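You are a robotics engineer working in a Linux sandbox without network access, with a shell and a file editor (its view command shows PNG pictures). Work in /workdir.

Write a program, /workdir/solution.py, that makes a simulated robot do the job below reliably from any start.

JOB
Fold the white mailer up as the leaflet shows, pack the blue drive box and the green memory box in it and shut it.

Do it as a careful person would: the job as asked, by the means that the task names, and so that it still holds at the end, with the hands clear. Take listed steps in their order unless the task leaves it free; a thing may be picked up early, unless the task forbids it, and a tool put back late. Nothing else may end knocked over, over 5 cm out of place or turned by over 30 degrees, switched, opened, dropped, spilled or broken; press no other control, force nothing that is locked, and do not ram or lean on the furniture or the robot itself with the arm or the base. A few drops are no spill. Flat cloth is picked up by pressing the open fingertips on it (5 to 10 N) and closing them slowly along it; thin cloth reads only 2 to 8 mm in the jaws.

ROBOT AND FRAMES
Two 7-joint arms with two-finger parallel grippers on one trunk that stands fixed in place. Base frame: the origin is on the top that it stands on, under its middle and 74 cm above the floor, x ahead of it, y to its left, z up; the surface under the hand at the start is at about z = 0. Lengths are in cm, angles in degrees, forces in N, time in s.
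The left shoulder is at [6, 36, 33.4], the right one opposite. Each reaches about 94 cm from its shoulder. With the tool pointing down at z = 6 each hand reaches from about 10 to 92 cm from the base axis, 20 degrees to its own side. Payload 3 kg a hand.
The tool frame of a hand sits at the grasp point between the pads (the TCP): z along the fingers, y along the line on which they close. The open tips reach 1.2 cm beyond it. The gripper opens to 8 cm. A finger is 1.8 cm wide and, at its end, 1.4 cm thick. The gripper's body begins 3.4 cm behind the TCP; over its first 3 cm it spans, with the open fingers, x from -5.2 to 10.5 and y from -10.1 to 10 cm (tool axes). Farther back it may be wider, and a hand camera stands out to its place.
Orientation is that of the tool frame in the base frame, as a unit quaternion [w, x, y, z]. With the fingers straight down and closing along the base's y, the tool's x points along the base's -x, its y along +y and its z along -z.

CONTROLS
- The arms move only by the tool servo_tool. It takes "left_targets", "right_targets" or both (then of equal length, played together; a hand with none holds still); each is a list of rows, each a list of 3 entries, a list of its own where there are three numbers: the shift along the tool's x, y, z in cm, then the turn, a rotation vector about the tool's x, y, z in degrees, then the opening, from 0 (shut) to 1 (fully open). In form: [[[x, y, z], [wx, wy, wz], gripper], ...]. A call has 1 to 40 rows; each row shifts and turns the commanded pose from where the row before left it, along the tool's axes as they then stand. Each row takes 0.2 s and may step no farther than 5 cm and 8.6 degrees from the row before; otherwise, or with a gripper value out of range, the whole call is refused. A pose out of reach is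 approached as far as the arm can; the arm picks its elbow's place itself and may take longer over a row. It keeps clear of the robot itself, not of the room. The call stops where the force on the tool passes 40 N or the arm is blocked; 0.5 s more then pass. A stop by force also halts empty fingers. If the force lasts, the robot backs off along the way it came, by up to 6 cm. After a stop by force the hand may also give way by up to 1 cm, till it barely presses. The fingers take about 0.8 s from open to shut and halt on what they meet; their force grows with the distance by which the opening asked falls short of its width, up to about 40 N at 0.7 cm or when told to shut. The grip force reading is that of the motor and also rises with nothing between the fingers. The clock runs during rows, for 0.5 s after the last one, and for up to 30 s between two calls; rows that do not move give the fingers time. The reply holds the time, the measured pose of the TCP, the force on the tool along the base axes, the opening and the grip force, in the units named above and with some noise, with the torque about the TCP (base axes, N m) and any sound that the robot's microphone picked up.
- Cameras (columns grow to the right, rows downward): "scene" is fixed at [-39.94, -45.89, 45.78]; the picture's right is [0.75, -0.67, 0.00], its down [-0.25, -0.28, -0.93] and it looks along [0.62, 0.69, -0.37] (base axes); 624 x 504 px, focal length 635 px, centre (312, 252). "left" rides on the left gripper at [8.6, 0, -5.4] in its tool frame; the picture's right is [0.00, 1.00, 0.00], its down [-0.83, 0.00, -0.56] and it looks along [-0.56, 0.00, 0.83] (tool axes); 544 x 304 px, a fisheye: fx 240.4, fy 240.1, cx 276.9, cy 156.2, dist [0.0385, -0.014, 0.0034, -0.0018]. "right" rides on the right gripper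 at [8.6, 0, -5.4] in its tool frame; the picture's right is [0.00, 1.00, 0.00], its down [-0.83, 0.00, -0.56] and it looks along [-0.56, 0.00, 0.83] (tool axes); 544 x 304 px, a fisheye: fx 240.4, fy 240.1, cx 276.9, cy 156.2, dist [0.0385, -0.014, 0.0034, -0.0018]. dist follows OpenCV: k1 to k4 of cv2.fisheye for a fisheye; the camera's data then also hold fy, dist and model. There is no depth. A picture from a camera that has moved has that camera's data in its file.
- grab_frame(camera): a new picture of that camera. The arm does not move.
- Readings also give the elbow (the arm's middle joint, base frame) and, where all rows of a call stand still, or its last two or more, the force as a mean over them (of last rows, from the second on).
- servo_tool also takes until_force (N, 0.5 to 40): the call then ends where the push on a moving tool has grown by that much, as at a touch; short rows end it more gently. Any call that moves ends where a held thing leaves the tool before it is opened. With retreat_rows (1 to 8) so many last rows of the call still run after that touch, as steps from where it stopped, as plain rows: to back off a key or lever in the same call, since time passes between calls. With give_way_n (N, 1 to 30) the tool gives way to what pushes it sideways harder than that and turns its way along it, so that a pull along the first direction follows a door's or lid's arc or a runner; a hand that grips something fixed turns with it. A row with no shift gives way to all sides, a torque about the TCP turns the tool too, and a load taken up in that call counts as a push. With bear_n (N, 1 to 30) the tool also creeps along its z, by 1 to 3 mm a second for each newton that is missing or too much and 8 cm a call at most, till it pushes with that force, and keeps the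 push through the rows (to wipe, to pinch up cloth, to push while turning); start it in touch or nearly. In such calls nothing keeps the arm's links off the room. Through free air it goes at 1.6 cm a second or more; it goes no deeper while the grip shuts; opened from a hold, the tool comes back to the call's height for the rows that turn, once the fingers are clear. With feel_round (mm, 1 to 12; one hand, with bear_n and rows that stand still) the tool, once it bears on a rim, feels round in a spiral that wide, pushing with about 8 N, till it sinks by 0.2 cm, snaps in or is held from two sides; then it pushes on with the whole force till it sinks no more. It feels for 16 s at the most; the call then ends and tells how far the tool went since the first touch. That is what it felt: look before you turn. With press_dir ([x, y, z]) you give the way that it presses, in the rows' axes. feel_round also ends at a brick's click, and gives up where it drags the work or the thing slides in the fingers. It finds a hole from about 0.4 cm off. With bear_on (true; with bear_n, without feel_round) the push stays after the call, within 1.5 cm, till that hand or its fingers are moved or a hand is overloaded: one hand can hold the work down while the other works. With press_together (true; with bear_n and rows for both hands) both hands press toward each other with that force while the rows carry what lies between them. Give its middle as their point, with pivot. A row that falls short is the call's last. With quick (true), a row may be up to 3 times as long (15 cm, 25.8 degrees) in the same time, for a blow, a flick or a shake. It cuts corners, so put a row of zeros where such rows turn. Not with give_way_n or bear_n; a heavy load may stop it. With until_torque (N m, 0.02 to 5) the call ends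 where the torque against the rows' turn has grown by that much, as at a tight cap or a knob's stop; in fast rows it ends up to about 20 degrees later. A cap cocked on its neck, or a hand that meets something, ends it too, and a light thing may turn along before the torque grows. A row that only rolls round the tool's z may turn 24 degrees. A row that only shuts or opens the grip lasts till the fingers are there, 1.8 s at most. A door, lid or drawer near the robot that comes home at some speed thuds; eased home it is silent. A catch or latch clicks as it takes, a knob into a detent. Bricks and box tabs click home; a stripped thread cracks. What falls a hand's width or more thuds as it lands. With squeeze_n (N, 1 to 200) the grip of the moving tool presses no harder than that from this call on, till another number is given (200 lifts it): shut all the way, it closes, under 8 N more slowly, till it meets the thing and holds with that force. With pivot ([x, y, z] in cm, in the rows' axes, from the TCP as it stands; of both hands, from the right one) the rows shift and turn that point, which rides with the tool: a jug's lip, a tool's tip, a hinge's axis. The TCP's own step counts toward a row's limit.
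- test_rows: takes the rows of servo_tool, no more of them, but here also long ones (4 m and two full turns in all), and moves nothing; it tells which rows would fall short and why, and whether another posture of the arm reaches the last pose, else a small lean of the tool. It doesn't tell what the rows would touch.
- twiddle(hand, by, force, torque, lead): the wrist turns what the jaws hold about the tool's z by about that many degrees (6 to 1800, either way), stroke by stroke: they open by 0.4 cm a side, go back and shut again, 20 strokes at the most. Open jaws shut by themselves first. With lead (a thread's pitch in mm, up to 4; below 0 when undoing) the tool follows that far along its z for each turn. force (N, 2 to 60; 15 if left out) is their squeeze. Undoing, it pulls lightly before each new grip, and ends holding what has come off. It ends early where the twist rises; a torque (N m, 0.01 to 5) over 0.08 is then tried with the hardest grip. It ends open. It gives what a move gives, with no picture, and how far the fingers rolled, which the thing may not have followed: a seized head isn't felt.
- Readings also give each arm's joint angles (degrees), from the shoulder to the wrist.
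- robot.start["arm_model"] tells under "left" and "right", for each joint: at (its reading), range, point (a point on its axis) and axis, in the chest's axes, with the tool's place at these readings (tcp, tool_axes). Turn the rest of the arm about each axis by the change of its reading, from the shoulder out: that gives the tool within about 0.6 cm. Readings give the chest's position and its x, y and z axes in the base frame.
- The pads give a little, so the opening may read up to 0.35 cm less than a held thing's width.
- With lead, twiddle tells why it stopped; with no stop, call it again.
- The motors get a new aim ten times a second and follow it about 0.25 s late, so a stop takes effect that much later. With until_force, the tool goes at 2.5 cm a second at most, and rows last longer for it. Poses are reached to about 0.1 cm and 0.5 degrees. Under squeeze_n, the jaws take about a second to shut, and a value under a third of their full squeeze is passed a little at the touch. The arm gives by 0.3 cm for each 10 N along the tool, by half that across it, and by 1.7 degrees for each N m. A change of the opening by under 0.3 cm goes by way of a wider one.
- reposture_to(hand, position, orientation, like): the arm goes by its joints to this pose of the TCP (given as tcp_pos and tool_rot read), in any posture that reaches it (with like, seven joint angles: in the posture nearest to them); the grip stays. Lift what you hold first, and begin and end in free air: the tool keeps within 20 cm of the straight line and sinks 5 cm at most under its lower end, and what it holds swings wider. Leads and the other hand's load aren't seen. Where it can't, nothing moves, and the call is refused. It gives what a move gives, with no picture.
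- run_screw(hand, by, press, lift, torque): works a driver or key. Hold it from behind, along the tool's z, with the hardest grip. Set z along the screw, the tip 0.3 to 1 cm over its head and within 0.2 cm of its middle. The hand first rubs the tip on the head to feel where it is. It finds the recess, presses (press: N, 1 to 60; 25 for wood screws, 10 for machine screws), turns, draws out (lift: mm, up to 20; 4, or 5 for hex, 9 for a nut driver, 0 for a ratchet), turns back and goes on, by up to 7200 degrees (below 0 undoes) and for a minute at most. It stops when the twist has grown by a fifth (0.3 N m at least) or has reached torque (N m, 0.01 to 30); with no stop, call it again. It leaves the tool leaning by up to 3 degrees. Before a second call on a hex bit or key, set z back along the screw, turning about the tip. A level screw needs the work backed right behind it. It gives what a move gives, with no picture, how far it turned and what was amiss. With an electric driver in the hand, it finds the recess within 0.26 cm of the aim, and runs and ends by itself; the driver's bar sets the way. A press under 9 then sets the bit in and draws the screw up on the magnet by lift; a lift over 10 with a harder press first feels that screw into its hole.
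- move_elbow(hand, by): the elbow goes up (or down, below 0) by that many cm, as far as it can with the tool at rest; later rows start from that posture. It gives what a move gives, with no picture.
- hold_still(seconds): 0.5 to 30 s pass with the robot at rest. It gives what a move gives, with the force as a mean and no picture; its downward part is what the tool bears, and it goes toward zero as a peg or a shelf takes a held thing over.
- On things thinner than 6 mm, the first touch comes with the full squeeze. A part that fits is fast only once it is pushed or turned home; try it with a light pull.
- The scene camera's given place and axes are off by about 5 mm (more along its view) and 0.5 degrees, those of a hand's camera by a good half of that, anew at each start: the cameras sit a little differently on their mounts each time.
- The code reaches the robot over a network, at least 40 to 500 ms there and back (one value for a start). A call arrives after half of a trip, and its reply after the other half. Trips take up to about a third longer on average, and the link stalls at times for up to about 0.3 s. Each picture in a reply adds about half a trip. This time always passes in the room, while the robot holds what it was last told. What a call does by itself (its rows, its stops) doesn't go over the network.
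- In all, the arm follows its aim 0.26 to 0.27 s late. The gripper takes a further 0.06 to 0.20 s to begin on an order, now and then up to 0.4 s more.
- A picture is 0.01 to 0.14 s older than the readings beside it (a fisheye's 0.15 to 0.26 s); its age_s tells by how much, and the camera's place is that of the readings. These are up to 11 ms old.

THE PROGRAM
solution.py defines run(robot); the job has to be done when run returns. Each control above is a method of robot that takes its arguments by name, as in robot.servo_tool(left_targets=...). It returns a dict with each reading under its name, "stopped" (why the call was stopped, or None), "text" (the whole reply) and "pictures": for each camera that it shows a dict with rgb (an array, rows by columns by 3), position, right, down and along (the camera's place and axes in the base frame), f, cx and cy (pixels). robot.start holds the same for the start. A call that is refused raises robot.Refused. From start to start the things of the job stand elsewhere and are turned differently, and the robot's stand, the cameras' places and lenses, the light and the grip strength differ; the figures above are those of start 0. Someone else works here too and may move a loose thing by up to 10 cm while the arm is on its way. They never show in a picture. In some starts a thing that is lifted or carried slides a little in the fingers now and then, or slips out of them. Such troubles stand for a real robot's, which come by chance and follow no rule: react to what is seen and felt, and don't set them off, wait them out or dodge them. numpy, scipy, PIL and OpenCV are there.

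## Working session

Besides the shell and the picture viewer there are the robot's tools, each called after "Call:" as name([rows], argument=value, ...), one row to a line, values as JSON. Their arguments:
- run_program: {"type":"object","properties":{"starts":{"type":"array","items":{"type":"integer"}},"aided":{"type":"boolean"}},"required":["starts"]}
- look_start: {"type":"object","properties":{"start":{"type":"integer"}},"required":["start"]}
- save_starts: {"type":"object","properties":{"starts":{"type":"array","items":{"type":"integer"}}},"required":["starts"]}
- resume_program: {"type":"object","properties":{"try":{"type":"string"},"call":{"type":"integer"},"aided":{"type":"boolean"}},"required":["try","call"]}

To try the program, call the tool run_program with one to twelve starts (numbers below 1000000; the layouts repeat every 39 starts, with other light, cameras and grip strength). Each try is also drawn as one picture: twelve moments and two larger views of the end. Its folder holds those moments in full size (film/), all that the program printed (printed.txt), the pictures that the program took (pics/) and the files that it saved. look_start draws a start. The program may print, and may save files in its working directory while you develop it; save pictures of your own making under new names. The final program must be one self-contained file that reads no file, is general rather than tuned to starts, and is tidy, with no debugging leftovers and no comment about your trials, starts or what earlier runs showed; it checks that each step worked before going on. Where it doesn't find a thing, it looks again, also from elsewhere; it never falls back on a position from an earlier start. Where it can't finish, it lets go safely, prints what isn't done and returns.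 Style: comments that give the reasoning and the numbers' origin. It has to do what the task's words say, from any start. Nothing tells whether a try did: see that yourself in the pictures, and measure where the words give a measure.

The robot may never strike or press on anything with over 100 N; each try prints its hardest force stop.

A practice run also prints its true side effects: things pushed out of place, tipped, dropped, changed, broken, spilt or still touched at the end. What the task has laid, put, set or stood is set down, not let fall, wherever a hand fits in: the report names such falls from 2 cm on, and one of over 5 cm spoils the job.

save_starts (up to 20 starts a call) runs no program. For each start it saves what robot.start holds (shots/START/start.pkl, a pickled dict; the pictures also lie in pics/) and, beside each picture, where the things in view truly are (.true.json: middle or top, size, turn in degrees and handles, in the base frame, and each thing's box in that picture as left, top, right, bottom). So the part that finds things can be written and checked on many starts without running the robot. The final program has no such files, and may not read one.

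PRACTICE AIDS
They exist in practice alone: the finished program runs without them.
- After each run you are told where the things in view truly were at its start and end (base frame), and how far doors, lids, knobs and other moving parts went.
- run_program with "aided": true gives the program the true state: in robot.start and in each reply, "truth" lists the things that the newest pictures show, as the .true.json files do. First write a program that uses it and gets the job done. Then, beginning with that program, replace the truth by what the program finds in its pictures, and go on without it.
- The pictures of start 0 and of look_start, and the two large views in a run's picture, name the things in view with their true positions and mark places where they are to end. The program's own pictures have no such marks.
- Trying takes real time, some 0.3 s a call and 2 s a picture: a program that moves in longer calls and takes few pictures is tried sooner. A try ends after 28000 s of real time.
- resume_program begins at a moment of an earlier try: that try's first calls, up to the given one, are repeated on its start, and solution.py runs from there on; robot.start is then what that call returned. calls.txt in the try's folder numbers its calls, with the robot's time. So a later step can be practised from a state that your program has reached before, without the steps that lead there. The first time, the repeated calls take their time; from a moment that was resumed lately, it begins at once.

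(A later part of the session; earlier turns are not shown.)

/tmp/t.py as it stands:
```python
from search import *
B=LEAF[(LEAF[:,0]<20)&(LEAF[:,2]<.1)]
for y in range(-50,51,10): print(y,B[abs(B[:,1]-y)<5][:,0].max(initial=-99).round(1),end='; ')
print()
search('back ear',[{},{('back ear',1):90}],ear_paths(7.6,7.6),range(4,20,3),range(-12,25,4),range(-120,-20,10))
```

```bash
cd /workdir; cat src/a_head.py src/b_arm.py src/c_card.py
```

```text
"""Fold the white mailer, pack the blue and the green box in it and shut it.

Lengths are in cm, angles in degrees, forces in N.  A pose is a 4 x 4 matrix.
"""
import cv2
import numpy as np
from scipy.optimize import least_squares
from scipy.spatial import cKDTree
from scipy.spatial.transform import Rotation

HANDS = ("left", "right")
SIDE = {"left": 1, "right": -1}  # sign of base y on that arm's side
OTHER = {"left": "right", "right": "left"}


class Unfinished(Exception):
    """A step failed and its retries are used up."""


# ---------------------------------------------------------------- geometry

def vec(*values):
    return np.array(values, float)


def cos(angle):
    return np.cos(np.radians(angle))


def sin(angle):
    return np.sin(np.radians(angle))


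def atan2(y, x):
    return np.degrees(np.arctan2(y, x))


def acos(value):
    return np.degrees(np.arccos(np.clip(value, -1, 1)))


def wrap(angle, period=360):
    return (angle + period / 2) % period - period / 2


def norm(v):
    return np.sqrt(dot(v, v))


def dot(a, b):
    return np.sum(np.multiply(a, b), axis=-1)


def unit(v):
    return v / (norm(v)[..., None] + 1e-12)


def shift(x, y, z):
    pose = np.eye(4)
    pose[:3, 3] = x, y, z
    return pose


def turn(rotation_vector):
    pose = np.eye(4)
    pose[:3, :3] = cv2.Rodrigues(np.radians(vec(*rotation_vector)))[0]
    return pose


def rx(angle):
    return turn((angle, 0, 0))


def ry(angle):
    return turn((0, angle, 0))


def rz(angle):
    return turn((0, 0, angle))


def on_table(x, y, yaw):
    return shift(x, y, 0) @ rz(yaw)


def inverse(pose):
    return np.linalg.inv(pose)


def apply(pose, points):
    return np.asarray(points, float) @ pose[:3, :3].T + pose[:3, 3]


def step_between(a, b):
    """Shift and rotation vector that lead from pose a to pose b, in a's axes."""
    rotation = Rotation.from_matrix(a[:3, :3].T @ b[:3, :3])
    return (b[:3, 3] - a[:3, 3]) @ a[:3, :3], rotation.as_rotvec(degrees=True)


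def line(a, b, stride, swing):
    """Poses after a up to b, at most `stride` cm and `swing` degrees apart."""
    move, rotation = step_between(a, b)
    count = int(np.ceil(max(norm(move) / stride, norm(rotation) / swing, 1)))
    return [a @ shift(*move * k / count) @ turn(rotation * k / count) for k in range(1, count + 1)]


# ---------------------------------------------------------------- the arms
# Link lengths and joint ranges are those of robot.start["arm_model"].  The left arm's
# readings mirror the right arm's, so one chain serves both.

SHOULDER = vec(6, -36, 33.4)
UPPER_ARM, FOREARM, ELBOW_OFFSET, WRIST_OFFSET, HAND_LENGTH = 31.6, 38.4, 8.25, 8.8, 20.7
JOINT_LOW = vec(-164, -99, -164, 6, -164, -33, -209)
JOINT_HIGH = vec(164, 99, 164, 174, 164, 179, 119)
MIRROR = {"left": vec(1, -1, 1), "right": vec(1, 1, 1)}


def swung(v, axis, angle):
    """v, at right angles to the axis, turned about it."""
    return v * cos(angle)[..., None] + np.cross(axis, v) * sin(angle)[..., None]


def angle_about(axis, a, b):
    return atan2(dot(np.cross(a, b), axis), dot(a, b))


def chain(hand, joints):
    """For postures (n, 7): the tool's poses, a point on each joint's axis, and the axes."""
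    q = np.atleast_2d(joints).T
    axes = [np.tile(vec(0, 1, 0), (q.shape[1], 1)), np.tile(vec(0, 0, 1), (q.shape[1], 1))]
    # Each axis is the last but one, turned about the last; joint 6 counts the same way as 4.
    for angle in q:
        axes.append(swung(axes[-2], axes[-1], angle))
    tool_y, axes = axes[-1], np.stack(axes[1:-1], 1)
    z3, z4, z5, z6, z7 = axes[:, 2], axes[:, 3], axes[:, 4], axes[:, 5], axes[:, 6]
    shoulder = SHOULDER + 0 * z3
    elbow = shoulder + UPPER_ARM * z3 + ELBOW_OFFSET * np.cross(z4, z3)
    wrist = elbow + FOREARM * z5 - ELBOW_OFFSET * np.cross(z4, z5)
    flange = wrist + WRIST_OFFSET * np.cross(z7, z6)
    mirror = MIRROR[hand]
    poses = np.tile(np.eye(4), (len(z3), 1, 1))
    columns = np.cross(tool_y, z7), tool_y * mirror[1], z7, flange + HAND_LENGTH * z7
    poses[:, :3] = np.stack(columns, -1) * mirror[:, None]
    points = np.stack([shoulder, shoulder, shoulder, elbow, wrist, wrist, flange], 1)
    return poses, points * mirror, axes * mirror


def postures(hand, pose, spacing=4):
    """All postures within the joints' ranges that give this pose, sampled along joint 7."""
    mirror = MIRROR[hand]
    x, y, z, tcp = pose[:3].T * mirror
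    y = y * mirror[1]
    q7 = np.repeat(np.arange(JOINT_LOW[6], JOINT_HIGH[6], spacing), 4)
    wrist_branch = np.resize([1, 1, -1, -1], len(q7))
    shoulder_branch = np.resize([1, -1], len(q7))
    offset = np.outer(sin(q7), y) - np.outer(cos(q7), x)
    z6 = np.outer(sin(q7), x) + np.outer(cos(q7), y)
    reach = tcp - HAND_LENGTH * z - WRIST_OFFSET * offset - SHOULDER
    span, toward = norm(reach), unit(reach)
    # The triangle shoulder, elbow, wrist fixes joint 4 and the forearm's angle to its base line.
    upper, fore = np.hypot(UPPER_ARM, ELBOW_OFFSET), np.hypot(FOREARM, ELBOW_OFFSET)
    q4 = (180 + atan2(ELBOW_OFFSET, UPPER_ARM) + atan2(ELBOW_OFFSET, FOREARM)
          - acos((upper ** 2 + fore ** 2 - span ** 2) / (2 * upper * fore)))
    slant = acos((fore ** 2 + span ** 2 - upper ** 2) / (2 * fore * span))
    slant += atan2(ELBOW_OFFSET, FOREARM)
    ratio = cos(slant) / np.hypot(toward @ z, dot(toward, offset))
    q6 = wrap(atan2(dot(toward, offset), toward @ z) + wrist_branch * acos(ratio))
    z5 = np.outer(cos(q6), z) + sin(q6)[:, None] * offset
    z4 = unit(np.cross(toward, z5))
    z3 = swung(z5, z4, -q4)
    q1 = atan2(z3[:, 1] * shoulder_branch, z3[:, 0] * shoulder_branch)
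    z2 = np.stack([-sin(q1), cos(q1), 0 * q1], 1)
    q = np.stack([q1, shoulder_branch * acos(z3[:, 2]), angle_about(z3, z2, z4), q4,
                  angle_about(z5, z4, z6), q6, q7], 1)
    return q[(np.abs(ratio) < 1) & np.all((q > JOINT_LOW) & (q < JOINT_HIGH), 1)]


def follow(hand, joints, poses):
    """How postures (n, 7) go along tool poses with the least joint motion, as the servo does."""
    q, track = np.array(joints, float), []
    for pose in poses:
        for _ in range(2):
            now, points, axes = chain(hand, q)
            axes = axes * MIRROR[hand][1]
            twist = np.cross(now[:, :3, :3], pose[:3, :3], axisa=1, axisb=0).sum(1) / 2
            error = np.concatenate([(pose[:3, 3] - now[:, :3, 3]) / 20, twist], 1)
            jacobian = np.concatenate([np.cross(axes, now[:, None, :3, 3] - points) / 20, axes], 2)
            gram = jacobian.transpose(0, 2, 1) @ jacobian + 1e-4 * np.eye(6)
            q = q + np.degrees(jacobian @ np.linalg.solve(gram, error[..., None]))[..., 0]
        track.append(q)
    return np.stack(track, 1)


# ---------------------------------------------------------------- the mailer
# Mailer frame: origin under the middle of the bottom, x to the right, y toward the lid.
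# The outlines are those of the flat blank, measured on rectified pictures.  Panels at the
# two sides are keyed (name, side), with side +1 for right and -1 for left.

CARD = 0.3  # thickness; the creases lie in its middle


class Panel:
    """A flat convex slab that turns on its parent about a crease."""

    def __init__(self, outline, parent=None, crease=(0, 0), axis=(0, 0, 0), thickness=CARD):
        self.parent, self.axis, self.half = parent, vec(*axis), thickness / 2
        self.crease = vec(*crease, self.half)
        corners = np.array([(x, y, self.half) for x, y in outline])
        rim = []  # points along the outline, each with its tangent and its outward normal
        for a, b in zip(corners, np.roll(corners, -1, 0)):
            outward = np.cross(unit(b - a), (0, 0, 1))
            outward *= np.sign(outward @ (a - corners.mean(0)))
            rim += [(point, unit(b - a), outward)
                    for point in np.linspace(a, b, int(norm(b - a) / 0.6) + 1, endpoint=False)]
        self.rim, self.tangents, self.outward = np.array(rim).transpose(1, 0, 2)
        grid = np.mgrid[-21:22, -11:28, self.half:self.half + 0.5].reshape(3, -1).T
        inside = np.all(dot(grid[:, None] - self.rim, self.outward) < 0, 1)
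        self.points = np.concatenate([self.rim, grid[inside]])


def rectangle(x0, x1, y0, y1):
    return [(x0, y0), (x1, y0), (x1, y1), (x0, y1)]


def blank():
    tuck = [(-7.15, 21.75), (7.15, 21.75), (7.15, 25.3), (5.5, 26.95), (-5.5, 26.95), (-7.15, 25.3)]
    panels = {
        "bottom": Panel(rectangle(-8.83, 8.83, -5.4, 5.4)),
        "front": Panel(rectangle(-8.5, 8.5, -11.22, -5.4), "bottom", (0, -5.4), (-1, 0, 0)),
        "back": Panel(rectangle(-8.5, 8.5, 5.4, 11.3), "bottom", (0, 5.4), (1, 0, 0)),
        "lid": Panel(rectangle(-7.7, 7.7, 11.3, 21.75), "back", (0, 11.3), (1, 0, 0)),
        "tuck": Panel(tuck, "lid", (0, 21.75), (1, 0, 0)),
    }
    ear = [(8.5, 5.65), (13.35, 5.65), (13.35, 9.35), (10.9, 10.85), (8.5, 10.95)]
    wing = [(7.7, 11.45), (9, 11.8), (10.3, 12.7), (12.55, 15.8), (12.55, 19.1), (7.7, 20.8)]
    for side in (1, -1):
        for name, parent, outline in (
                ("front ear", "front", [(x, -y) for x, y in ear]),
                ("back ear", "back", ear),
                ("wing", "lid", wing),
                ("outer", "bottom", rectangle(8.83, 14.73, -5.45, 5.45)),
                ("top", ("outer", side), rectangle(14.73, 15.4, -5.05, 5.05)),
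                ("inner", ("top", side), [(15.4, -5.05), (21, -4.75), (21, 4.75), (15.4, 5.05)])):
            outline = [(side * x, y) for x, y in outline]
            panels[name, side] = Panel(outline, parent, outline[0], (0, -side, 0))
    return panels


BLANK = blank()
BOX_SIZE = {"blue": (10.5, 4.5, 1.6), "green": (8.8, 4.6, 1.6)}
BOXES = {colour: {"box": Panel(rectangle(-a / 2, a / 2, -b / 2, b / 2), thickness=height)}
         for colour, (a, b, height) in BOX_SIZE.items()}


class Body:
    """The mailer or a box as it is believed to be: its frame and the angles of its creases."""

    def __init__(self, panels, frame, angles=None):
        self.panels, self.frame = panels, frame
        self.angles = {name: 0.0 for name in panels} | (angles or {})
        self.poses = {None: frame}
        for name, panel in panels.items():
            fold = turn(panel.axis * self.angles[name])
            fold[:3, 3] = panel.crease - fold[:3, :3] @ panel.crease
            self.poses[name] = self.poses[panel.parent] @ fold

    def at(self, frame):
        return Body(self.panels, frame, self.angles)

    def moved(self, x, y, yaw):
        return self.at(self.frame @ on_table(x, y, yaw))

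    def folded(self, angles):
        return Body(self.panels, self.frame, self.angles | angles)

    def points(self):
        return np.concatenate([apply(self.poses[name], panel.points)
                               for name, panel in self.panels.items()])
```

```bash
cd /workdir; cat src/d_plan.py src/e_rig.py
```

```text
# ---------------------------------------------------------------- keeping clear
# The robot is modelled by balls (x, y, z, radius).  Sizes come from the stated size of the
# gripper and from pictures of the links.

HAND_BALLS = np.array(
    [(0, y, z, r) for y in np.linspace(-7.8, 7.8, 7) for z, r in ((-5.6, 2.4), (-8.5, 2.9))]
    + [(0, 6.3, -12.5, 2.7), (0, -6.3, -12.5, 2.7), (0, 0, -12.7, 4.5), (0, 0, -16.7, 4.5),
       (0, 0, -20.7, 4.6), (0, 0, -24.3, 4.6), (-3.5, 0, -6, 2.2), (6, 0, -8, 1.2),
       (9.1, 0, -6.4, 2.1)])
POST_BALLS = np.array(
    [(0, 0, 1.5, 5.3), (0, 0, 6, 3.6)] + [(x, 0, 9.5, 2.3) for x in (-8, -4, 0, 2.7, 5.3)]
    + [(-0.18 * (z - 9), 0, z, 2.3) for z in range(12, 80, 4)])
PEDESTAL = np.array([(6, -36, 3, 9), (-2, -36, 3, 9), (6, -36, 11, 6.5), (6, -36, 16, 6),
                     (6, -36, 21, 6), (6, -36, 27, 6), (6, -36, 33.4, 6)])
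FIXED_BALLS = np.concatenate([POST_BALLS, PEDESTAL, PEDESTAL * vec(1, -1, 1, 1)])


def hand_balls(poses, opening=None, load=()):
    """Balls of the hand at poses (n, 4, 4); with an opening, those of the fingers too."""
    balls = [*HAND_BALLS, *load]
    if opening is not None:
        for s in (1, -1):
            balls += [(0, s * (opening / 2 + 0.67), 0.3, 1), (0, s * (opening / 2 + 1.5), -2, 1.3)]
    balls = np.array(balls)
    centres = balls[:, :3] @ poses[:, :3, :3].transpose(0, 2, 1) + poses[:, None, :3, 3]
    return np.concatenate([centres, 0 * centres[..., :1] + balls[:, 3:]], -1)


def arm_balls(hand, joints):
    """Tool poses, balls from shoulder to elbow, and balls from there to the wrist."""
    poses, points, axes = chain(hand, joints)
    shoulder, elbow, wrist, flange = (points[:, k] for k in (0, 3, 4, 6))
    z2, z3, z4, z5 = (axes[:, k] for k in (1, 2, 3, 4))
    bulge = SIDE[hand] * axes[:, 5]  # either forearm passes its wrist on the right
    upper = ([(shoulder + d * z2, 5.6) for d in (-7.5, 7.5)]
             + [(shoulder + d * z3, 5.9) for d in (7, 13, 19, 25)]
             + [(elbow + d * z4, 5.5) for d in (-6, 0, 6)]
             + [(wrist - d * z5, 5.6) for d in (31, 23)])
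    lower = [(wrist - d * z5 + b * bulge, r) for d, b, r in (
        (18, 5.2, 4.2), (13.5, 8, 3.2), (9, 8.8, 3.2), (5, 9.5, 3.4), (0, 8.2, 5), (0, 3.5, 5),
        (0, -0.5, 5))] + [((wrist + flange) / 2, 4.7)]
    return poses, *(np.stack([np.insert(centre, 3, radius, 1) for centre, radius in part], 1)
                    for part in (upper, lower))


def gap(balls, others):
    """Least distance from each set of balls (n, k, 4) to the balls `others` (.., m, 4)."""
    a, b = balls[..., :3], others[..., :3]
    square = dot(a, a)[..., None] + dot(b, b)[..., None, :] - 2 * a @ np.swapaxes(b, -1, -2)
    return (np.sqrt(np.abs(square)) - balls[..., 3:] - others[..., None, :, 3]).min((-1, -2))


def whole_arm(hand, joints, opening=0, load=()):
    poses, upper, lower = arm_balls(hand, joints)
    return np.concatenate([upper, lower, hand_balls(poses, opening, load)], 1)


class Room:
    """What an arm has to keep clear of: fixed things, the work and the other arm."""

    def __init__(self, fixed, work, other_arm):
        self.fixed, self.work, self.other_arm = fixed, cKDTree(work), other_arm.reshape(-1, 4)

    @staticmethod
    def distance(tree, balls):
        near = tree.query(balls[..., :3], distance_upper_bound=10)[0]
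        return (np.minimum(near, 10) - balls[..., 3]).min(-1)

    def clearance(self, hand, joints, opening=None, load=()):
        """Free space round postures (n, 7).  Without an opening the hand is at work: its
        distance to the table and the card is then set by the stroke, and not judged here."""
        poses, upper, lower = arm_balls(hand, joints)
        moving = np.concatenate([lower, hand_balls(poses, opening, load)], 1)
        whole = np.concatenate([upper, moving], 1)
        off_work = whole if opening is not None else np.concatenate([upper, lower], 1)
        return np.min([gap(moving, FIXED_BALLS), gap(moving, upper[:, :4]), gap(upper, POST_BALLS),
                       gap(whole, self.other_arm), self.distance(self.fixed, whole),
                       self.distance(self.work, off_work),
                       (off_work[..., 2] - off_work[..., 3]).min(1)], 0)


def joint_room(joints):
    """Distance to the joints' ends, weighed like cm of clearance."""
    room = np.minimum(joints - JOINT_LOW, JOINT_HIGH - joints) / vec(8, 5, 8, 2, 8, 4, 6)
    return room.min(-1)


def rated_tracks(hand, room, poses):
    """Ways for the arm to go along the poses, best first, with their ratings."""
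    path = [poses[0]]
    for pose in poses[1:]:
        move, rotation = step_between(path[-1], pose)
        if norm(move) > 1 or norm(rotation) > 4:
            path += line(path[-1], pose, 2.5, 10)
    starts = postures(hand, poses[0], 6)
    if len(starts):
        starts = starts[room.clearance(hand, starts) > -1]
    if not len(starts):
        return np.zeros((0, len(path), 7)), np.zeros(0)
    tracks = follow(hand, starts, path)
    # Large joint steps mark a pass close to a singular posture, where the servo may flip.
    jerk = np.abs(np.diff(tracks, axis=1, prepend=tracks[:, :1])).max((1, 2))
    ease = np.minimum(joint_room(tracks).min(1), (50 - jerk) / 8)
    keep = np.argsort(-ease)[:40]
    tracks, ease = tracks[keep], ease[keep]
    clear = room.clearance(hand, tracks.reshape(-1, 7)).reshape(len(tracks), -1).min(1)
    # Beyond 3 cm more room is worth nothing; then the plainest posture wins.
    oddness = np.abs(tracks[..., [2, 4]]).mean((1, 2)) / 90
    ratings = np.minimum(np.minimum(ease, clear), 3) - 0.5 * oddness
    order = np.argsort(-ratings)
    return tracks[order], ratings[order]


class Route:
    """A way through free air between two postures, made of straight moves of the joints."""

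    def __init__(self, hand, room, start, goal, opening, load):
        self.hand, self.room, self.opening, self.load = hand, room, opening, load
        self.ends = np.array([start, goal])
        self.room_at_ends = room.clearance(hand, self.ends, opening, load)

    def is_free(self, a, b, margin):
        joints = np.linspace(a, b, int(np.abs(b - a).max() / 3) + 3)
        tcp = chain(self.hand, joints)[0][:, :3, 3]
        # reposture_to allows a detour of 20 cm and a dip of 5 cm.
        if (norm(tcp - np.linspace(tcp[0], tcp[-1], len(tcp))).max() > 16
                or tcp[:, 2].min() < min(tcp[0, 2], tcp[-1, 2]) - 3.5):
            return False
        # The ends may lie close to the work, so the margin asked grows with the way from them.
        way = np.abs(joints[:, None] - self.ends).max(-1)
        needed = np.minimum(margin, (self.room_at_ends - 0.3 + way / 25).min(1))
        return np.all(self.room.clearance(self.hand, joints, self.opening, self.load) > needed)

    def search(self, margin):
        """Grow a tree from either end till they meet, then leave out the needless corners."""
        random = np.random.default_rng(0)
        trees = [[[end]] for end in self.ends]
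        for attempt in range(1500):
            mine, theirs = trees[attempt % 2], trees[1 - attempt % 2]
            way = mine[0]
            if attempt:
                target = self.ends[0] + random.random() * (self.ends[1] - self.ends[0])
                target += random.normal(0, min(15 + attempt / 4, 70), 7)
                target = np.clip(target, JOINT_LOW + 6, JOINT_HIGH - 6)
                way = min(mine, key=lambda w: norm(w[-1] - target))
                target = way[-1] + (target - way[-1]) * random.uniform(0.3, 1)
                if not self.is_free(way[-1], target, margin):
                    continue
                way = way + [target]
                mine.append(way)
            for rest in sorted(theirs, key=lambda w: norm(w[-1] - way[-1]))[:2]:
                if self.is_free(way[-1], rest[-1], margin):
                    return self.shortened((way + rest[::-1])[::-1 if attempt % 2 else 1], margin)
        return None

    def shortened(self, way, margin):
        corners, k = [], 0
        while k < len(way) - 1:
            k = next(n for n in range(len(way) - 1, k, -1)
                     if n == k + 1 or self.is_free(way[k], way[n], margin))
            corners.append(way[k])
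        return corners


# ---------------------------------------------------------------- driving the robot

class Mishap(Exception):
    """A move was stopped, or did not feel as it should; the step is tried again."""


class Rig:
    """The robot's controls in terms of base-frame poses."""

    def __init__(self, robot):
        self.robot, self.reading = robot, robot.start
        self.aim = {hand: self.pose(hand) for hand in HANDS}
        self.opening = {hand: min(self.width(hand), 8) for hand in HANDS}
        self.clicks = 0

    def pose(self, hand):
        pose = shift(*self.reading[hand + "_tcp_pos"])
        pose[:3, :3] = Rotation.from_quat(np.roll(self.reading[hand + "_tool_rot"], -1)).as_matrix()
        return pose

    def joints(self, hand):
        return vec(*self.reading[hand + "_joint angles"])

    def force(self, hand):
        return vec(*self.reading[hand + "_contact_force"])

    def width(self, hand):
        return max(self.reading[hand + "_grip_width"], 0)

    def balls(self, hand):
        return whole_arm(hand, self.joints(hand), self.width(hand))[0]

    def call(self, control, **arguments):
        self.reading = getattr(self.robot, control)(**arguments)
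        self.clicks += self.reading["text"].count("click")

    def wait(self, seconds):
        self.call("hold_still", seconds=seconds)

    def play(self, hand, stroke, **options):
        """Go through (pose, opening, stride) waypoints; the stride, in cm a row, sets the speed."""
        rows, aims = [], [self.aim[hand]]
        for pose, opening, stride in stroke:
            for aim in line(aims[-1], pose, stride, min(8, 2 + 4 * stride)):
                move, rotation = step_between(aims[-1], aim)
                rows.append([move.tolist(), rotation.tolist(), float(np.clip(opening / 8, 0, 1))])
                aims.append(aim)
        for first in range(0, len(rows), 40):
            part = rows[first:first + 40]
            self.call("servo_tool", **{hand + "_targets": part}, **options)
            self.aim[hand], self.opening[hand] = aims[first + len(part)], part[-1][2] * 8
            if self.reading["stopped"] or "out of reach" in self.reading["text"]:
                # Either event makes the robot take the reached poses as its aim.
                self.aim = {h: self.pose(h) for h in HANDS}
                raise Mishap(self.reading["stopped"] or "a pose was out of reach")

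    def jaws(self, hand, opening, rows=2, **options):
        self.play(hand, [(self.aim[hand], opening, 1)] * rows, **options)

    def nudge(self, hand, move, stride):
        self.play(hand, [(shift(*move) @ self.aim[hand], self.opening[hand], stride)])

    def press(self, hand, direction, force, limit):
        """Advance till the hand pushes with this force; tell whether it met anything."""
        gone = 0
        while gone < limit:
            missing = force + self.force(hand) @ direction
            if missing < 0.2 * force:
                return True
            step = min(missing / 33, 0.5)  # the arm gives by 0.3 cm for 10 N
            self.nudge(hand, direction * step, 0.12)
            gone += step
        return force + self.force(hand) @ direction < 0.5 * force

    def reposture(self, hand, joints):
        pose = chain(hand, joints)[0][0]
        turned = np.roll(Rotation.from_matrix(pose[:3, :3]).as_quat(), 1)
        self.call("reposture_to", hand=hand, position=pose[:3, 3].tolist(),
                  orientation=turned.tolist(), like=joints.tolist())
        self.aim[hand] = self.pose(hand)
        if self.reading["stopped"]:
            raise Mishap(self.reading["stopped"])

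    def picture(self, camera):
        return self.robot.grab_frame(camera=camera)["pictures"][camera]
```

```bash
cd /workdir; cat src/f_see.py; cat devrt.py; cat vt.py; cat t.py; cat solution.py
```

```text
# ---------------------------------------------------------------- seeing
# The table is grey-blue, and ratios of colours do not change in shadows.  So things are found
# by their outlines against the table's colour, and models are fitted to these outlines.

CAMERA_MOUNT = shift(8.6, 0, -5.4) @ ry(-34) @ rz(90)  # in the tool frame; x right, y down
GRID = np.mgrid[-30:71.0, -75:76.0, 0:1.0][..., 0].transpose(1, 2, 0)  # the table, cm by cm


def sample(image, pixels):
    pixels = np.asarray(pixels, np.float32)
    flat = pixels.reshape(len(pixels), -1, 2)
    return cv2.remap(image, flat, None, cv2.INTER_LINEAR).reshape(pixels.shape[:-1])


def disc(radius):
    return cv2.getStructuringElement(cv2.MORPH_ELLIPSE, (2 * radius + 1,) * 2)


class Camera:
    """What is learnt about a hand's camera: its mounting error and its colour of the table."""

    def __init__(self):
        self.error, self.table_hue = np.eye(4), None


class View:
    """One picture of a hand's camera, with the parts of the robot that hide things in it."""

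    def __init__(self, picture, camera, balls):
        self.picture, self.camera = picture, camera
        self.stated = np.eye(4)
        self.stated[:3] = np.array([picture[k] for k in ("right", "down", "along", "position")]).T
        self.rgb = cv2.GaussianBlur(picture["rgb"].astype(np.float32), (0, 0), 0.7) + 4
        red, green, blue = np.log(self.rgb).transpose(2, 0, 1)
        self.hue = np.stack([blue - red, green - (blue + red) / 2], -1)
        rays = self.rays()
        self.ground = self.stated[:3, 3] - rays * self.stated[2, 3] / np.minimum(rays[..., 2:], -0.05)
        # The picture's circle ends 60 degrees off its axis.
        self.clear = rays @ self.stated[:3, 2] > cos(57)
        for ball in balls:
            toward = ball[:3] - self.stated[:3, 3]
            self.clear &= rays @ toward < np.sqrt(max(toward @ toward - ball[3] ** 2, 0)) + (
                99 if norm(toward) < ball[3] + 3 else 0)

    def rays(self):
        p = self.picture
        rows, columns = np.indices(self.rgb.shape[:2])
        x, y = (columns - p["cx"]) / p["f"], (rows - p["cy"]) / p["fy"]
        radius = np.hypot(x, y) + 1e-9
        angles = np.linspace(0, 1.4, 200)
        angle = np.interp(radius, self.distorted(angles), angles)
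        rays = np.stack([x / radius * np.sin(angle), y / radius * np.sin(angle), np.cos(angle)], -1)
        return rays @ self.stated[:3, :3].T

    def distorted(self, angle):
        return angle * np.polyval([*self.picture["dist"][::-1], 1], angle ** 2)

    def project(self, points):
        p, pose = self.picture, self.stated @ self.camera.error
        local = (points - pose[:3, 3]) @ pose[:3, :3]
        radius = norm(local[..., :2]) + 1e-9
        scale = self.distorted(np.minimum(np.arctan2(radius, local[..., 2]), 1.45)) / radius
        return local[..., :2] * scale[..., None] * (p["f"], p["fy"]) + (p["cx"], p["cy"])

    def table_hues(self):
        """Hues of what lies in the strip ahead of the robot, most of which is table."""
        strip = (np.abs(self.ground[..., 0] - 19) < 14) & (np.abs(self.ground[..., 1]) < 40)
        return self.hue[strip & self.clear]

    def classify(self):
        blue, green = self.camera.table_hue
        self.off = self.hue - self.camera.table_hue
        # White card lies 0.3 off the table's hue, and the table varies by 0.04.
        self.thing = np.clip((norm(self.off) - 0.07) / 0.14, 0, 1).astype(np.float32)
        # This measure is linear in the light, so blur does not shift its edges.
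        table = unit(np.exp(vec(-blue / 2, green, blue / 2)))
        self.contrast = norm(self.rgb - dot(self.rgb, table)[..., None] * table).astype(np.float32)
        self.evidence = (2 * self.thing - 1) * self.clear
        return self

    def coloured(self, colour):
        """Pixels with the print of the blue or the green box."""
        if colour == "green":
            return (self.off[..., 1] > 0.2) & self.clear
        return (self.off[..., 0] > 0.35) & (self.rgb[..., 2] > 1.15 * self.rgb[..., 1]) & self.clear

    def cover(self, body):
        mask = np.zeros(self.clear.shape, np.uint8)
        for name, panel in body.panels.items():
            layers = np.linspace(-panel.half, panel.half, 2 + int(panel.half * 5))
            rims = apply(body.poses[name], panel.rim + np.outer(layers, (0, 0, 1))[:, None])
            for rim in np.round(self.project(rims) * 8).astype(np.int32):
                cv2.fillPoly(mask, [rim], 1, shift=3)
        return mask

    def edges(self, body, reach):
        """Pair points on the body's outline with the edges seen within `reach` cm of them."""
        index, local, world, across = [], [], [], []
        for k, (name, panel) in enumerate(body.panels.items()):
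            pose = body.poses[name]
            sight = apply(inverse(pose), self.stated[:3, 3]) - panel.rim
            normal = unit(np.cross(panel.tangents, sight))
            normal *= np.where(dot(normal, panel.outward) < 0, -1, 1)[:, None]
            points = panel.rim + np.outer(np.sign(normal[:, 2]), (0, 0, panel.half))
            index.append([k] * len(points))
            local.append(points)
            world.append(apply(pose, points))
            across.append(normal @ pose[:3, :3].T)
        index, local, world, across = map(np.concatenate, (index, local, world, across))
        pixels = self.project(world)
        across = (self.project(world + 0.01 * across) - pixels) / 0.01
        scale, across = norm(across) + 1e-6, unit(across)
        steps = np.arange(-26, 27.0)
        ray = pixels[:, None] + across[:, None] * steps[:, None]
        cover, clear, thing, contrast = (sample(image.astype(np.float32), ray) for image in (
            self.cover(body), self.clear, self.thing, self.contrast))
        outline = (cover[:, 29:33].max(1) == 0) & (clear[:, 24:31].min(1) > 0.9)
        # An edge has the thing on its inner side and the table 3 to 4 pixels farther out.
        fall = contrast[:, 3:-5] - contrast[:, 5:-3]
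        steps = steps[4:-4]
        is_edge = ((thing[:, 3:-5] > 0.6) & (np.maximum(thing[:, 7:-1] - 0.3, thing[:, 8:]) < 0.4)
                   & (np.minimum(clear[:, 2:-6], clear[:, 8:]) > 0.9)
                   & (np.abs(steps) <= np.maximum(reach * scale, 2)[:, None]))
        best = np.argmax(fall * is_edge, 1)
        weight = np.maximum(fall, 1e-6) ** 2 * (np.abs(steps - steps[best][:, None]) <= 2)
        found = pixels + across * (weight @ steps / weight.sum(1))[:, None]
        keep = outline & is_edge.any(1)
        return index[keep], local[keep], found[keep], across[keep], outline.sum()


def refine(model, spread, views, reaches=(1.5, 0.8, 0.4)):
    """Fit model(values), a body, to the edges in the views.  `spread` tells how far each value
    may be from zero.  Returns the body and the share of its outline that was seen."""
    spread = vec(*spread)
    values = 0 * spread

    def misses(values, matches):
        body = model(values)
        poses = np.array([body.poses[name] for name in body.panels])
        result = []
        for view, (index, local, found, across, _) in zip(views, matches):
            world = np.einsum("nij,nj->ni", poses[index, :3, :3], local) + poses[index, :3, 3]
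            result.append(dot(view.project(world) - found, across))
        return np.concatenate(result)

    for reach in reaches:
        matches = [view.edges(model(values), reach) for view in views]
        for _ in range(3):  # Gauss-Newton, with little weight on edges that do not belong
            miss = misses(values, matches)
            slope = np.array([(misses(values + step, matches) - miss) / 0.01
                              for step in np.diag(0.01 * spread)])
            weight = 0.3 / (1 + (miss / (3 * reach)) ** 2)
            values = values - spread * np.linalg.solve(
                slope * weight @ slope.T + np.eye(len(values)),
                slope * weight @ miss + values / spread)
    seen = np.sum(np.abs(misses(values, matches)) < 2.5)
    return model(values), seen / max(sum(match[-1] for match in matches), 20)


def climb(score, body, size):
    """Shift and turn the body, in ever smaller steps, for as long as its score rises."""
    best = score(body)
    while size > 0.3:
        steps = np.diag(vec(1, 1, 3) * size)
        tries = [body.moved(*step) for step in (*steps, *-steps)]
        scores = [score(other) for other in tries]
        if max(scores) > best:
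            best, body = max(scores), tries[np.argmax(scores)]
        else:
            size /= 2
    return body


def plan_view(views, image_of, height=0):
    """Mean over the views of image_of(view), seen from above on GRID, and where it was seen."""
    total = count = 0
    for view in views:
        pixels = view.project(GRID + (0, 0, height))
        clear = sample(view.clear.astype(np.float32), pixels) > 0.99
        total = total + clear * sample(image_of(view).astype(np.float32), pixels)
        count = count + clear
    return (total / np.maximum(count, 1)).astype(np.float32), count > 0


def footprint(points, margin):
    mask = np.zeros(GRID.shape[:2], np.uint8)
    cells = np.round(points[:, :2] - GRID[0, 0, :2]).astype(int)
    mask[tuple(np.clip(cells, 0, np.subtract(mask.shape, 1)).T)] = 1
    return cv2.dilate(mask, disc(margin)) > 0


def find_blank(views):
    """Slide the flat blank's shape, with a rim of table round it, over the whole plan view."""
    plan = np.pad(plan_view(views, lambda view: view.evidence)[0], 31)
    best = (-np.inf,)
    for yaw in range(0, 360, 4):
        shape = np.zeros((63, 63), np.uint8)
        for panel in BLANK.values():
            rim = apply(rz(yaw), panel.rim)[:, 1::-1] + 31
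            cv2.fillPoly(shape, [np.round(rim * 8).astype(np.int32)], 1, shift=3)
        rim = cv2.dilate(shape, disc(3)) - shape
        template = (shape / shape.sum() - rim / rim.sum()).astype(np.float32)
        scores = cv2.matchTemplate(plan, template, cv2.TM_CCORR)
        x, y, _ = GRID.reshape(-1, 3)[scores.argmax()]
        best = max(best, (scores.max(), x, y, yaw))
    return Body(BLANK, on_table(*best[1:]))


def calibrate(mailer, views, cameras):
    """The blank lies still while the cameras move, which reveals how they sit on their mounts."""
    def model(values):
        for camera, error in zip(cameras, values[3:].reshape(-1, 6)):
            camera.error = shift(*error[:3]) @ turn(error[3:])
        return mailer.moved(*values[:3])

    return refine(model, [3, 3, 8] + [0.3] * 6 * len(cameras), views, (2, 1, 0.5, 0.4))


def find_box(colour, views, others, allowed):
    """The box of this colour, lying flat somewhere in the allowed cells of GRID, or None."""
    plan = plan_view(views, lambda view: view.coloured(colour), 1.2)[0] * allowed
    plan = cv2.blur(plan, (5, 5))
    if plan.max() < 0.12:  # the coloured half of the top fills about half of such a window
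        return None
    x, y, _ = GRID.reshape(-1, 3)[plan.argmax()]
    views = sorted(views, key=lambda view: norm(view.stated[:3, 3] - (x, y, 0)))
    views = [view for view in views
             if sample(view.clear.astype(np.float32), view.project(vec(x, y, 1)[None]))[0]][:3]
    gains = []
    for view in views:
        gain = view.evidence.copy()
        for other in others:
            gain[(view.cover(other) > 0) & (gain > 0)] = 0
        gains.append(gain + 2 * view.coloured(colour))

    def score(box):
        return sum(cv2.sumElems(gain * view.cover(box))[0] for view, gain in zip(views, gains))

    tries = [Body(BOXES[colour], on_table(x, y, yaw) @ shift(0, 0.8, 0)) for yaw in range(0, 360, 15)]
    box = climb(score, max(tries, key=score), 2)
    box, seen = refine(lambda values: box.moved(*values), (1, 1, 6), views, (0.8, 0.4))
    return box if seen > 0.4 else None


"""development runtime: loads src/*.py into one namespace and adds logging"""
import glob,time,pickle,os
for _f in sorted(glob.glob(os.environ.get('SRC','/workdir/src')+'/*.py')): exec(compile(open(_f).read(),_f,'exec'))
np.set_printoptions(precision=1,suppress=True,linewidth=200)
LOG=open('log.txt','w');ST=open('states.pkl','wb')
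def log(*a): print(*a,file=LOG,flush=True)
SH={'back wall':'back','front wall':'front','lid':'lid','tuck flap':'tuck'}
for _s,_n in((1,'right'),(-1,'left')):
    for _a,_b in(('back ear',)*2,('front ear',)*2,('inner wall','inner'),('outer wall','outer'),('wall top','top'),('lid wing','wing')): SH[f'{_n} {_a}']=(_b,_s)
def short(k): return k[:1].upper() if isinstance(k,str) else 'lr'[k[1]>0]+''.join(w[0] for w in k[0].split())
class Spy:
    def __init__(s,robot,n=0):
        s.r=robot;s.start=robot.start;s.Refused=robot.Refused;s.n=n;s.T={};s.ang={};s.last=s.start
        if 'left_tcp_pos' not in s.start: s.start=s.hold_still(seconds=.5)
        s.note(s.start)
    def note(s,r):
        for t in r.get('truth',[]):
            s.T[t['name']]=t
            if 'now' in t: s.ang[SH[t['name'][13:]]]=t['now']
    def M(s): t=s.T['white mailer'];return on_table(*t['centre'][:2],t['yaw'])
    def __getattr__(s,name):
        def f(**kw):
            try: r=getattr(s.r,name)(**kw)
            except s.Refused as e: log('  REFUSED',name,str(e)[:150]);raise
            s.n+=1;s.note(r)
            if name=='grab_frame':
                pickle.dump(dict(pic=r['pictures'][kw['camera']],cam=kw['camera'],r={k:v for k,v in s.last.items() if k!='pictures'},T=dict(s.T),ang=dict(s.ang)),open(f'pic{s.n:03d}.pkl','wb'))
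            elif 'left_tcp_pos' in r:
                s.last=r;pickle.dump({'n':s.n,**{k:v for k,v in r.items() if k!='pictures'}},ST);ST.flush()
                if name=='reposture_to' and np.abs(vec(*kw['like'])-r[kw['hand']+'_joint angles']).max()>8: log('  posture',vec(*kw['like']),r[kw['hand']+'_joint angles'])
                for l in r['text'].split('\n'):
                    if not l.startswith(('time','left_','right_','chest','left joints allow','right joints allow','stops so far','hardest press')): log(f'  {s.n}>>',l[:130])
            return r
        return f
import os;os.chdir('/tmp');exec(open('/workdir/devrt.py').read());os.chdir('/workdir')
def mkview(d,cams):
    r=d['r'];b=[whole_arm(h,vec(*r[h+'_joint angles']),r[h+'_grip_width'])[0] for h in HANDS]
    b=np.concatenate([*b,FIXED_BALLS]);b[:,3]*=1.15
    return View(d['pic'],cams[d['cam']],b)
def err(body,t,per=360):
    F=body.frame;return (F[:2,3]-t['centre'][:2]).round(2).tolist(),round(float(wrap(atan2(F[1,0],F[0,0])-t['yaw'],per)),1)
def overlay(v,*bodies):
    im=v.picture['rgb'][:,:,::-1].copy();im[~v.clear]=im[~v.clear]*[.6,.6,1]
    for b in bodies:
        for n,p in b.panels.items(): cv2.polylines(im,[np.round(v.project(apply(b.poses[n],p.rim))*8).astype(np.int32)],1,(0,200,0),1,cv2.LINE_AA,3)
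        for q in v.edges(b,.4)[2]: cv2.circle(im,tuple(np.round(q).astype(int).tolist()),1,(0,0,255),-1)
    return im
from vt import *
from mont import mont
ims=[]
for run in sorted(glob.glob('runs/070*')):
    D=[pickle.load(open(f,'rb')) for f in sorted(glob.glob(run+'/pic*.pkl'))];T=D[-1]['T'];D=[D[i] for i in(0,1,2,3,5,6)]
    t=time.time();cams={h:Camera() for h in HANDS};V=[mkview(d,cams) for d in D]
    for c in cams.values():
        H=np.concatenate([v.table_hues() for v in V if v.camera is c]);c.table_hue=np.median(H[H[:,0]>np.percentile(H[:,0],85)-.12],0)
    for v in V: v.classify()
    t1=time.time();b=find_blank(V);t2=time.time();m,seen=calibrate(b,V,cams.values());t3=time.time()
    B=[find_box(c,V,[m],(GRID[...,0]>-8)&(GRID[...,0]<48)) for c in BOXES]
    print(run[9:],err(b,T['white mailer']),err(m,T['white mailer']),round(seen,2),[err(x,T[n],180) for x,n in zip(B,('blue drive box','green memory box'))],np.diff([t,t1,t2,t3,time.time()]),[c.error[:3,3].round(2).tolist() for c in cams.values()])
    ims.append(overlay(V[2],m,*B))
mont(ims[2:],2,'/tmp/m.png')
exec(open('/workdir/devrt.py').read())
def run(robot):
    t0=time.time();robot=Spy(robot);rig=Rig(robot)
    g=np.mgrid[-30:70:2.,-70:70:2.].reshape(2,-1).T;z=np.clip(2*np.maximum(g[:,0]-33,-5-g[:,0]),0,27)
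    fixed=cKDTree(np.c_[g,z][z>0])
    def view(h,x,y,z,yaw,tilt=34):
        room=Room(fixed,np.zeros((1,3)),rig.balls(OTHER[h]))
        pose=shift(x,y,z)@rz(yaw)@ry(180+tilt)@shift(-8.6,0,5.4)
        t,r=rated_tracks(h,room,[pose]);t1=time.time()
        way=Route(h,room,rig.joints(h),t[0,0],8,()).search(2.5)
        log(h,t[0,0],r[0].round(1),len(way),round(time.time()-t1,2))
        for q in way: rig.reposture(h,q)
        rig.picture(h)
    for h in HANDS: view(h,24,42*SIDE[h],36,0)
    for h in HANDS:
        s=SIDE[h]
        view(h,16,14*s,36,0);view(h,20,0,36,-90*s);view(h,24,42*s,36,0)
    rig.picture('scene');log(rig.reading['time'],time.time()-t0,time.ctime(t0))
```

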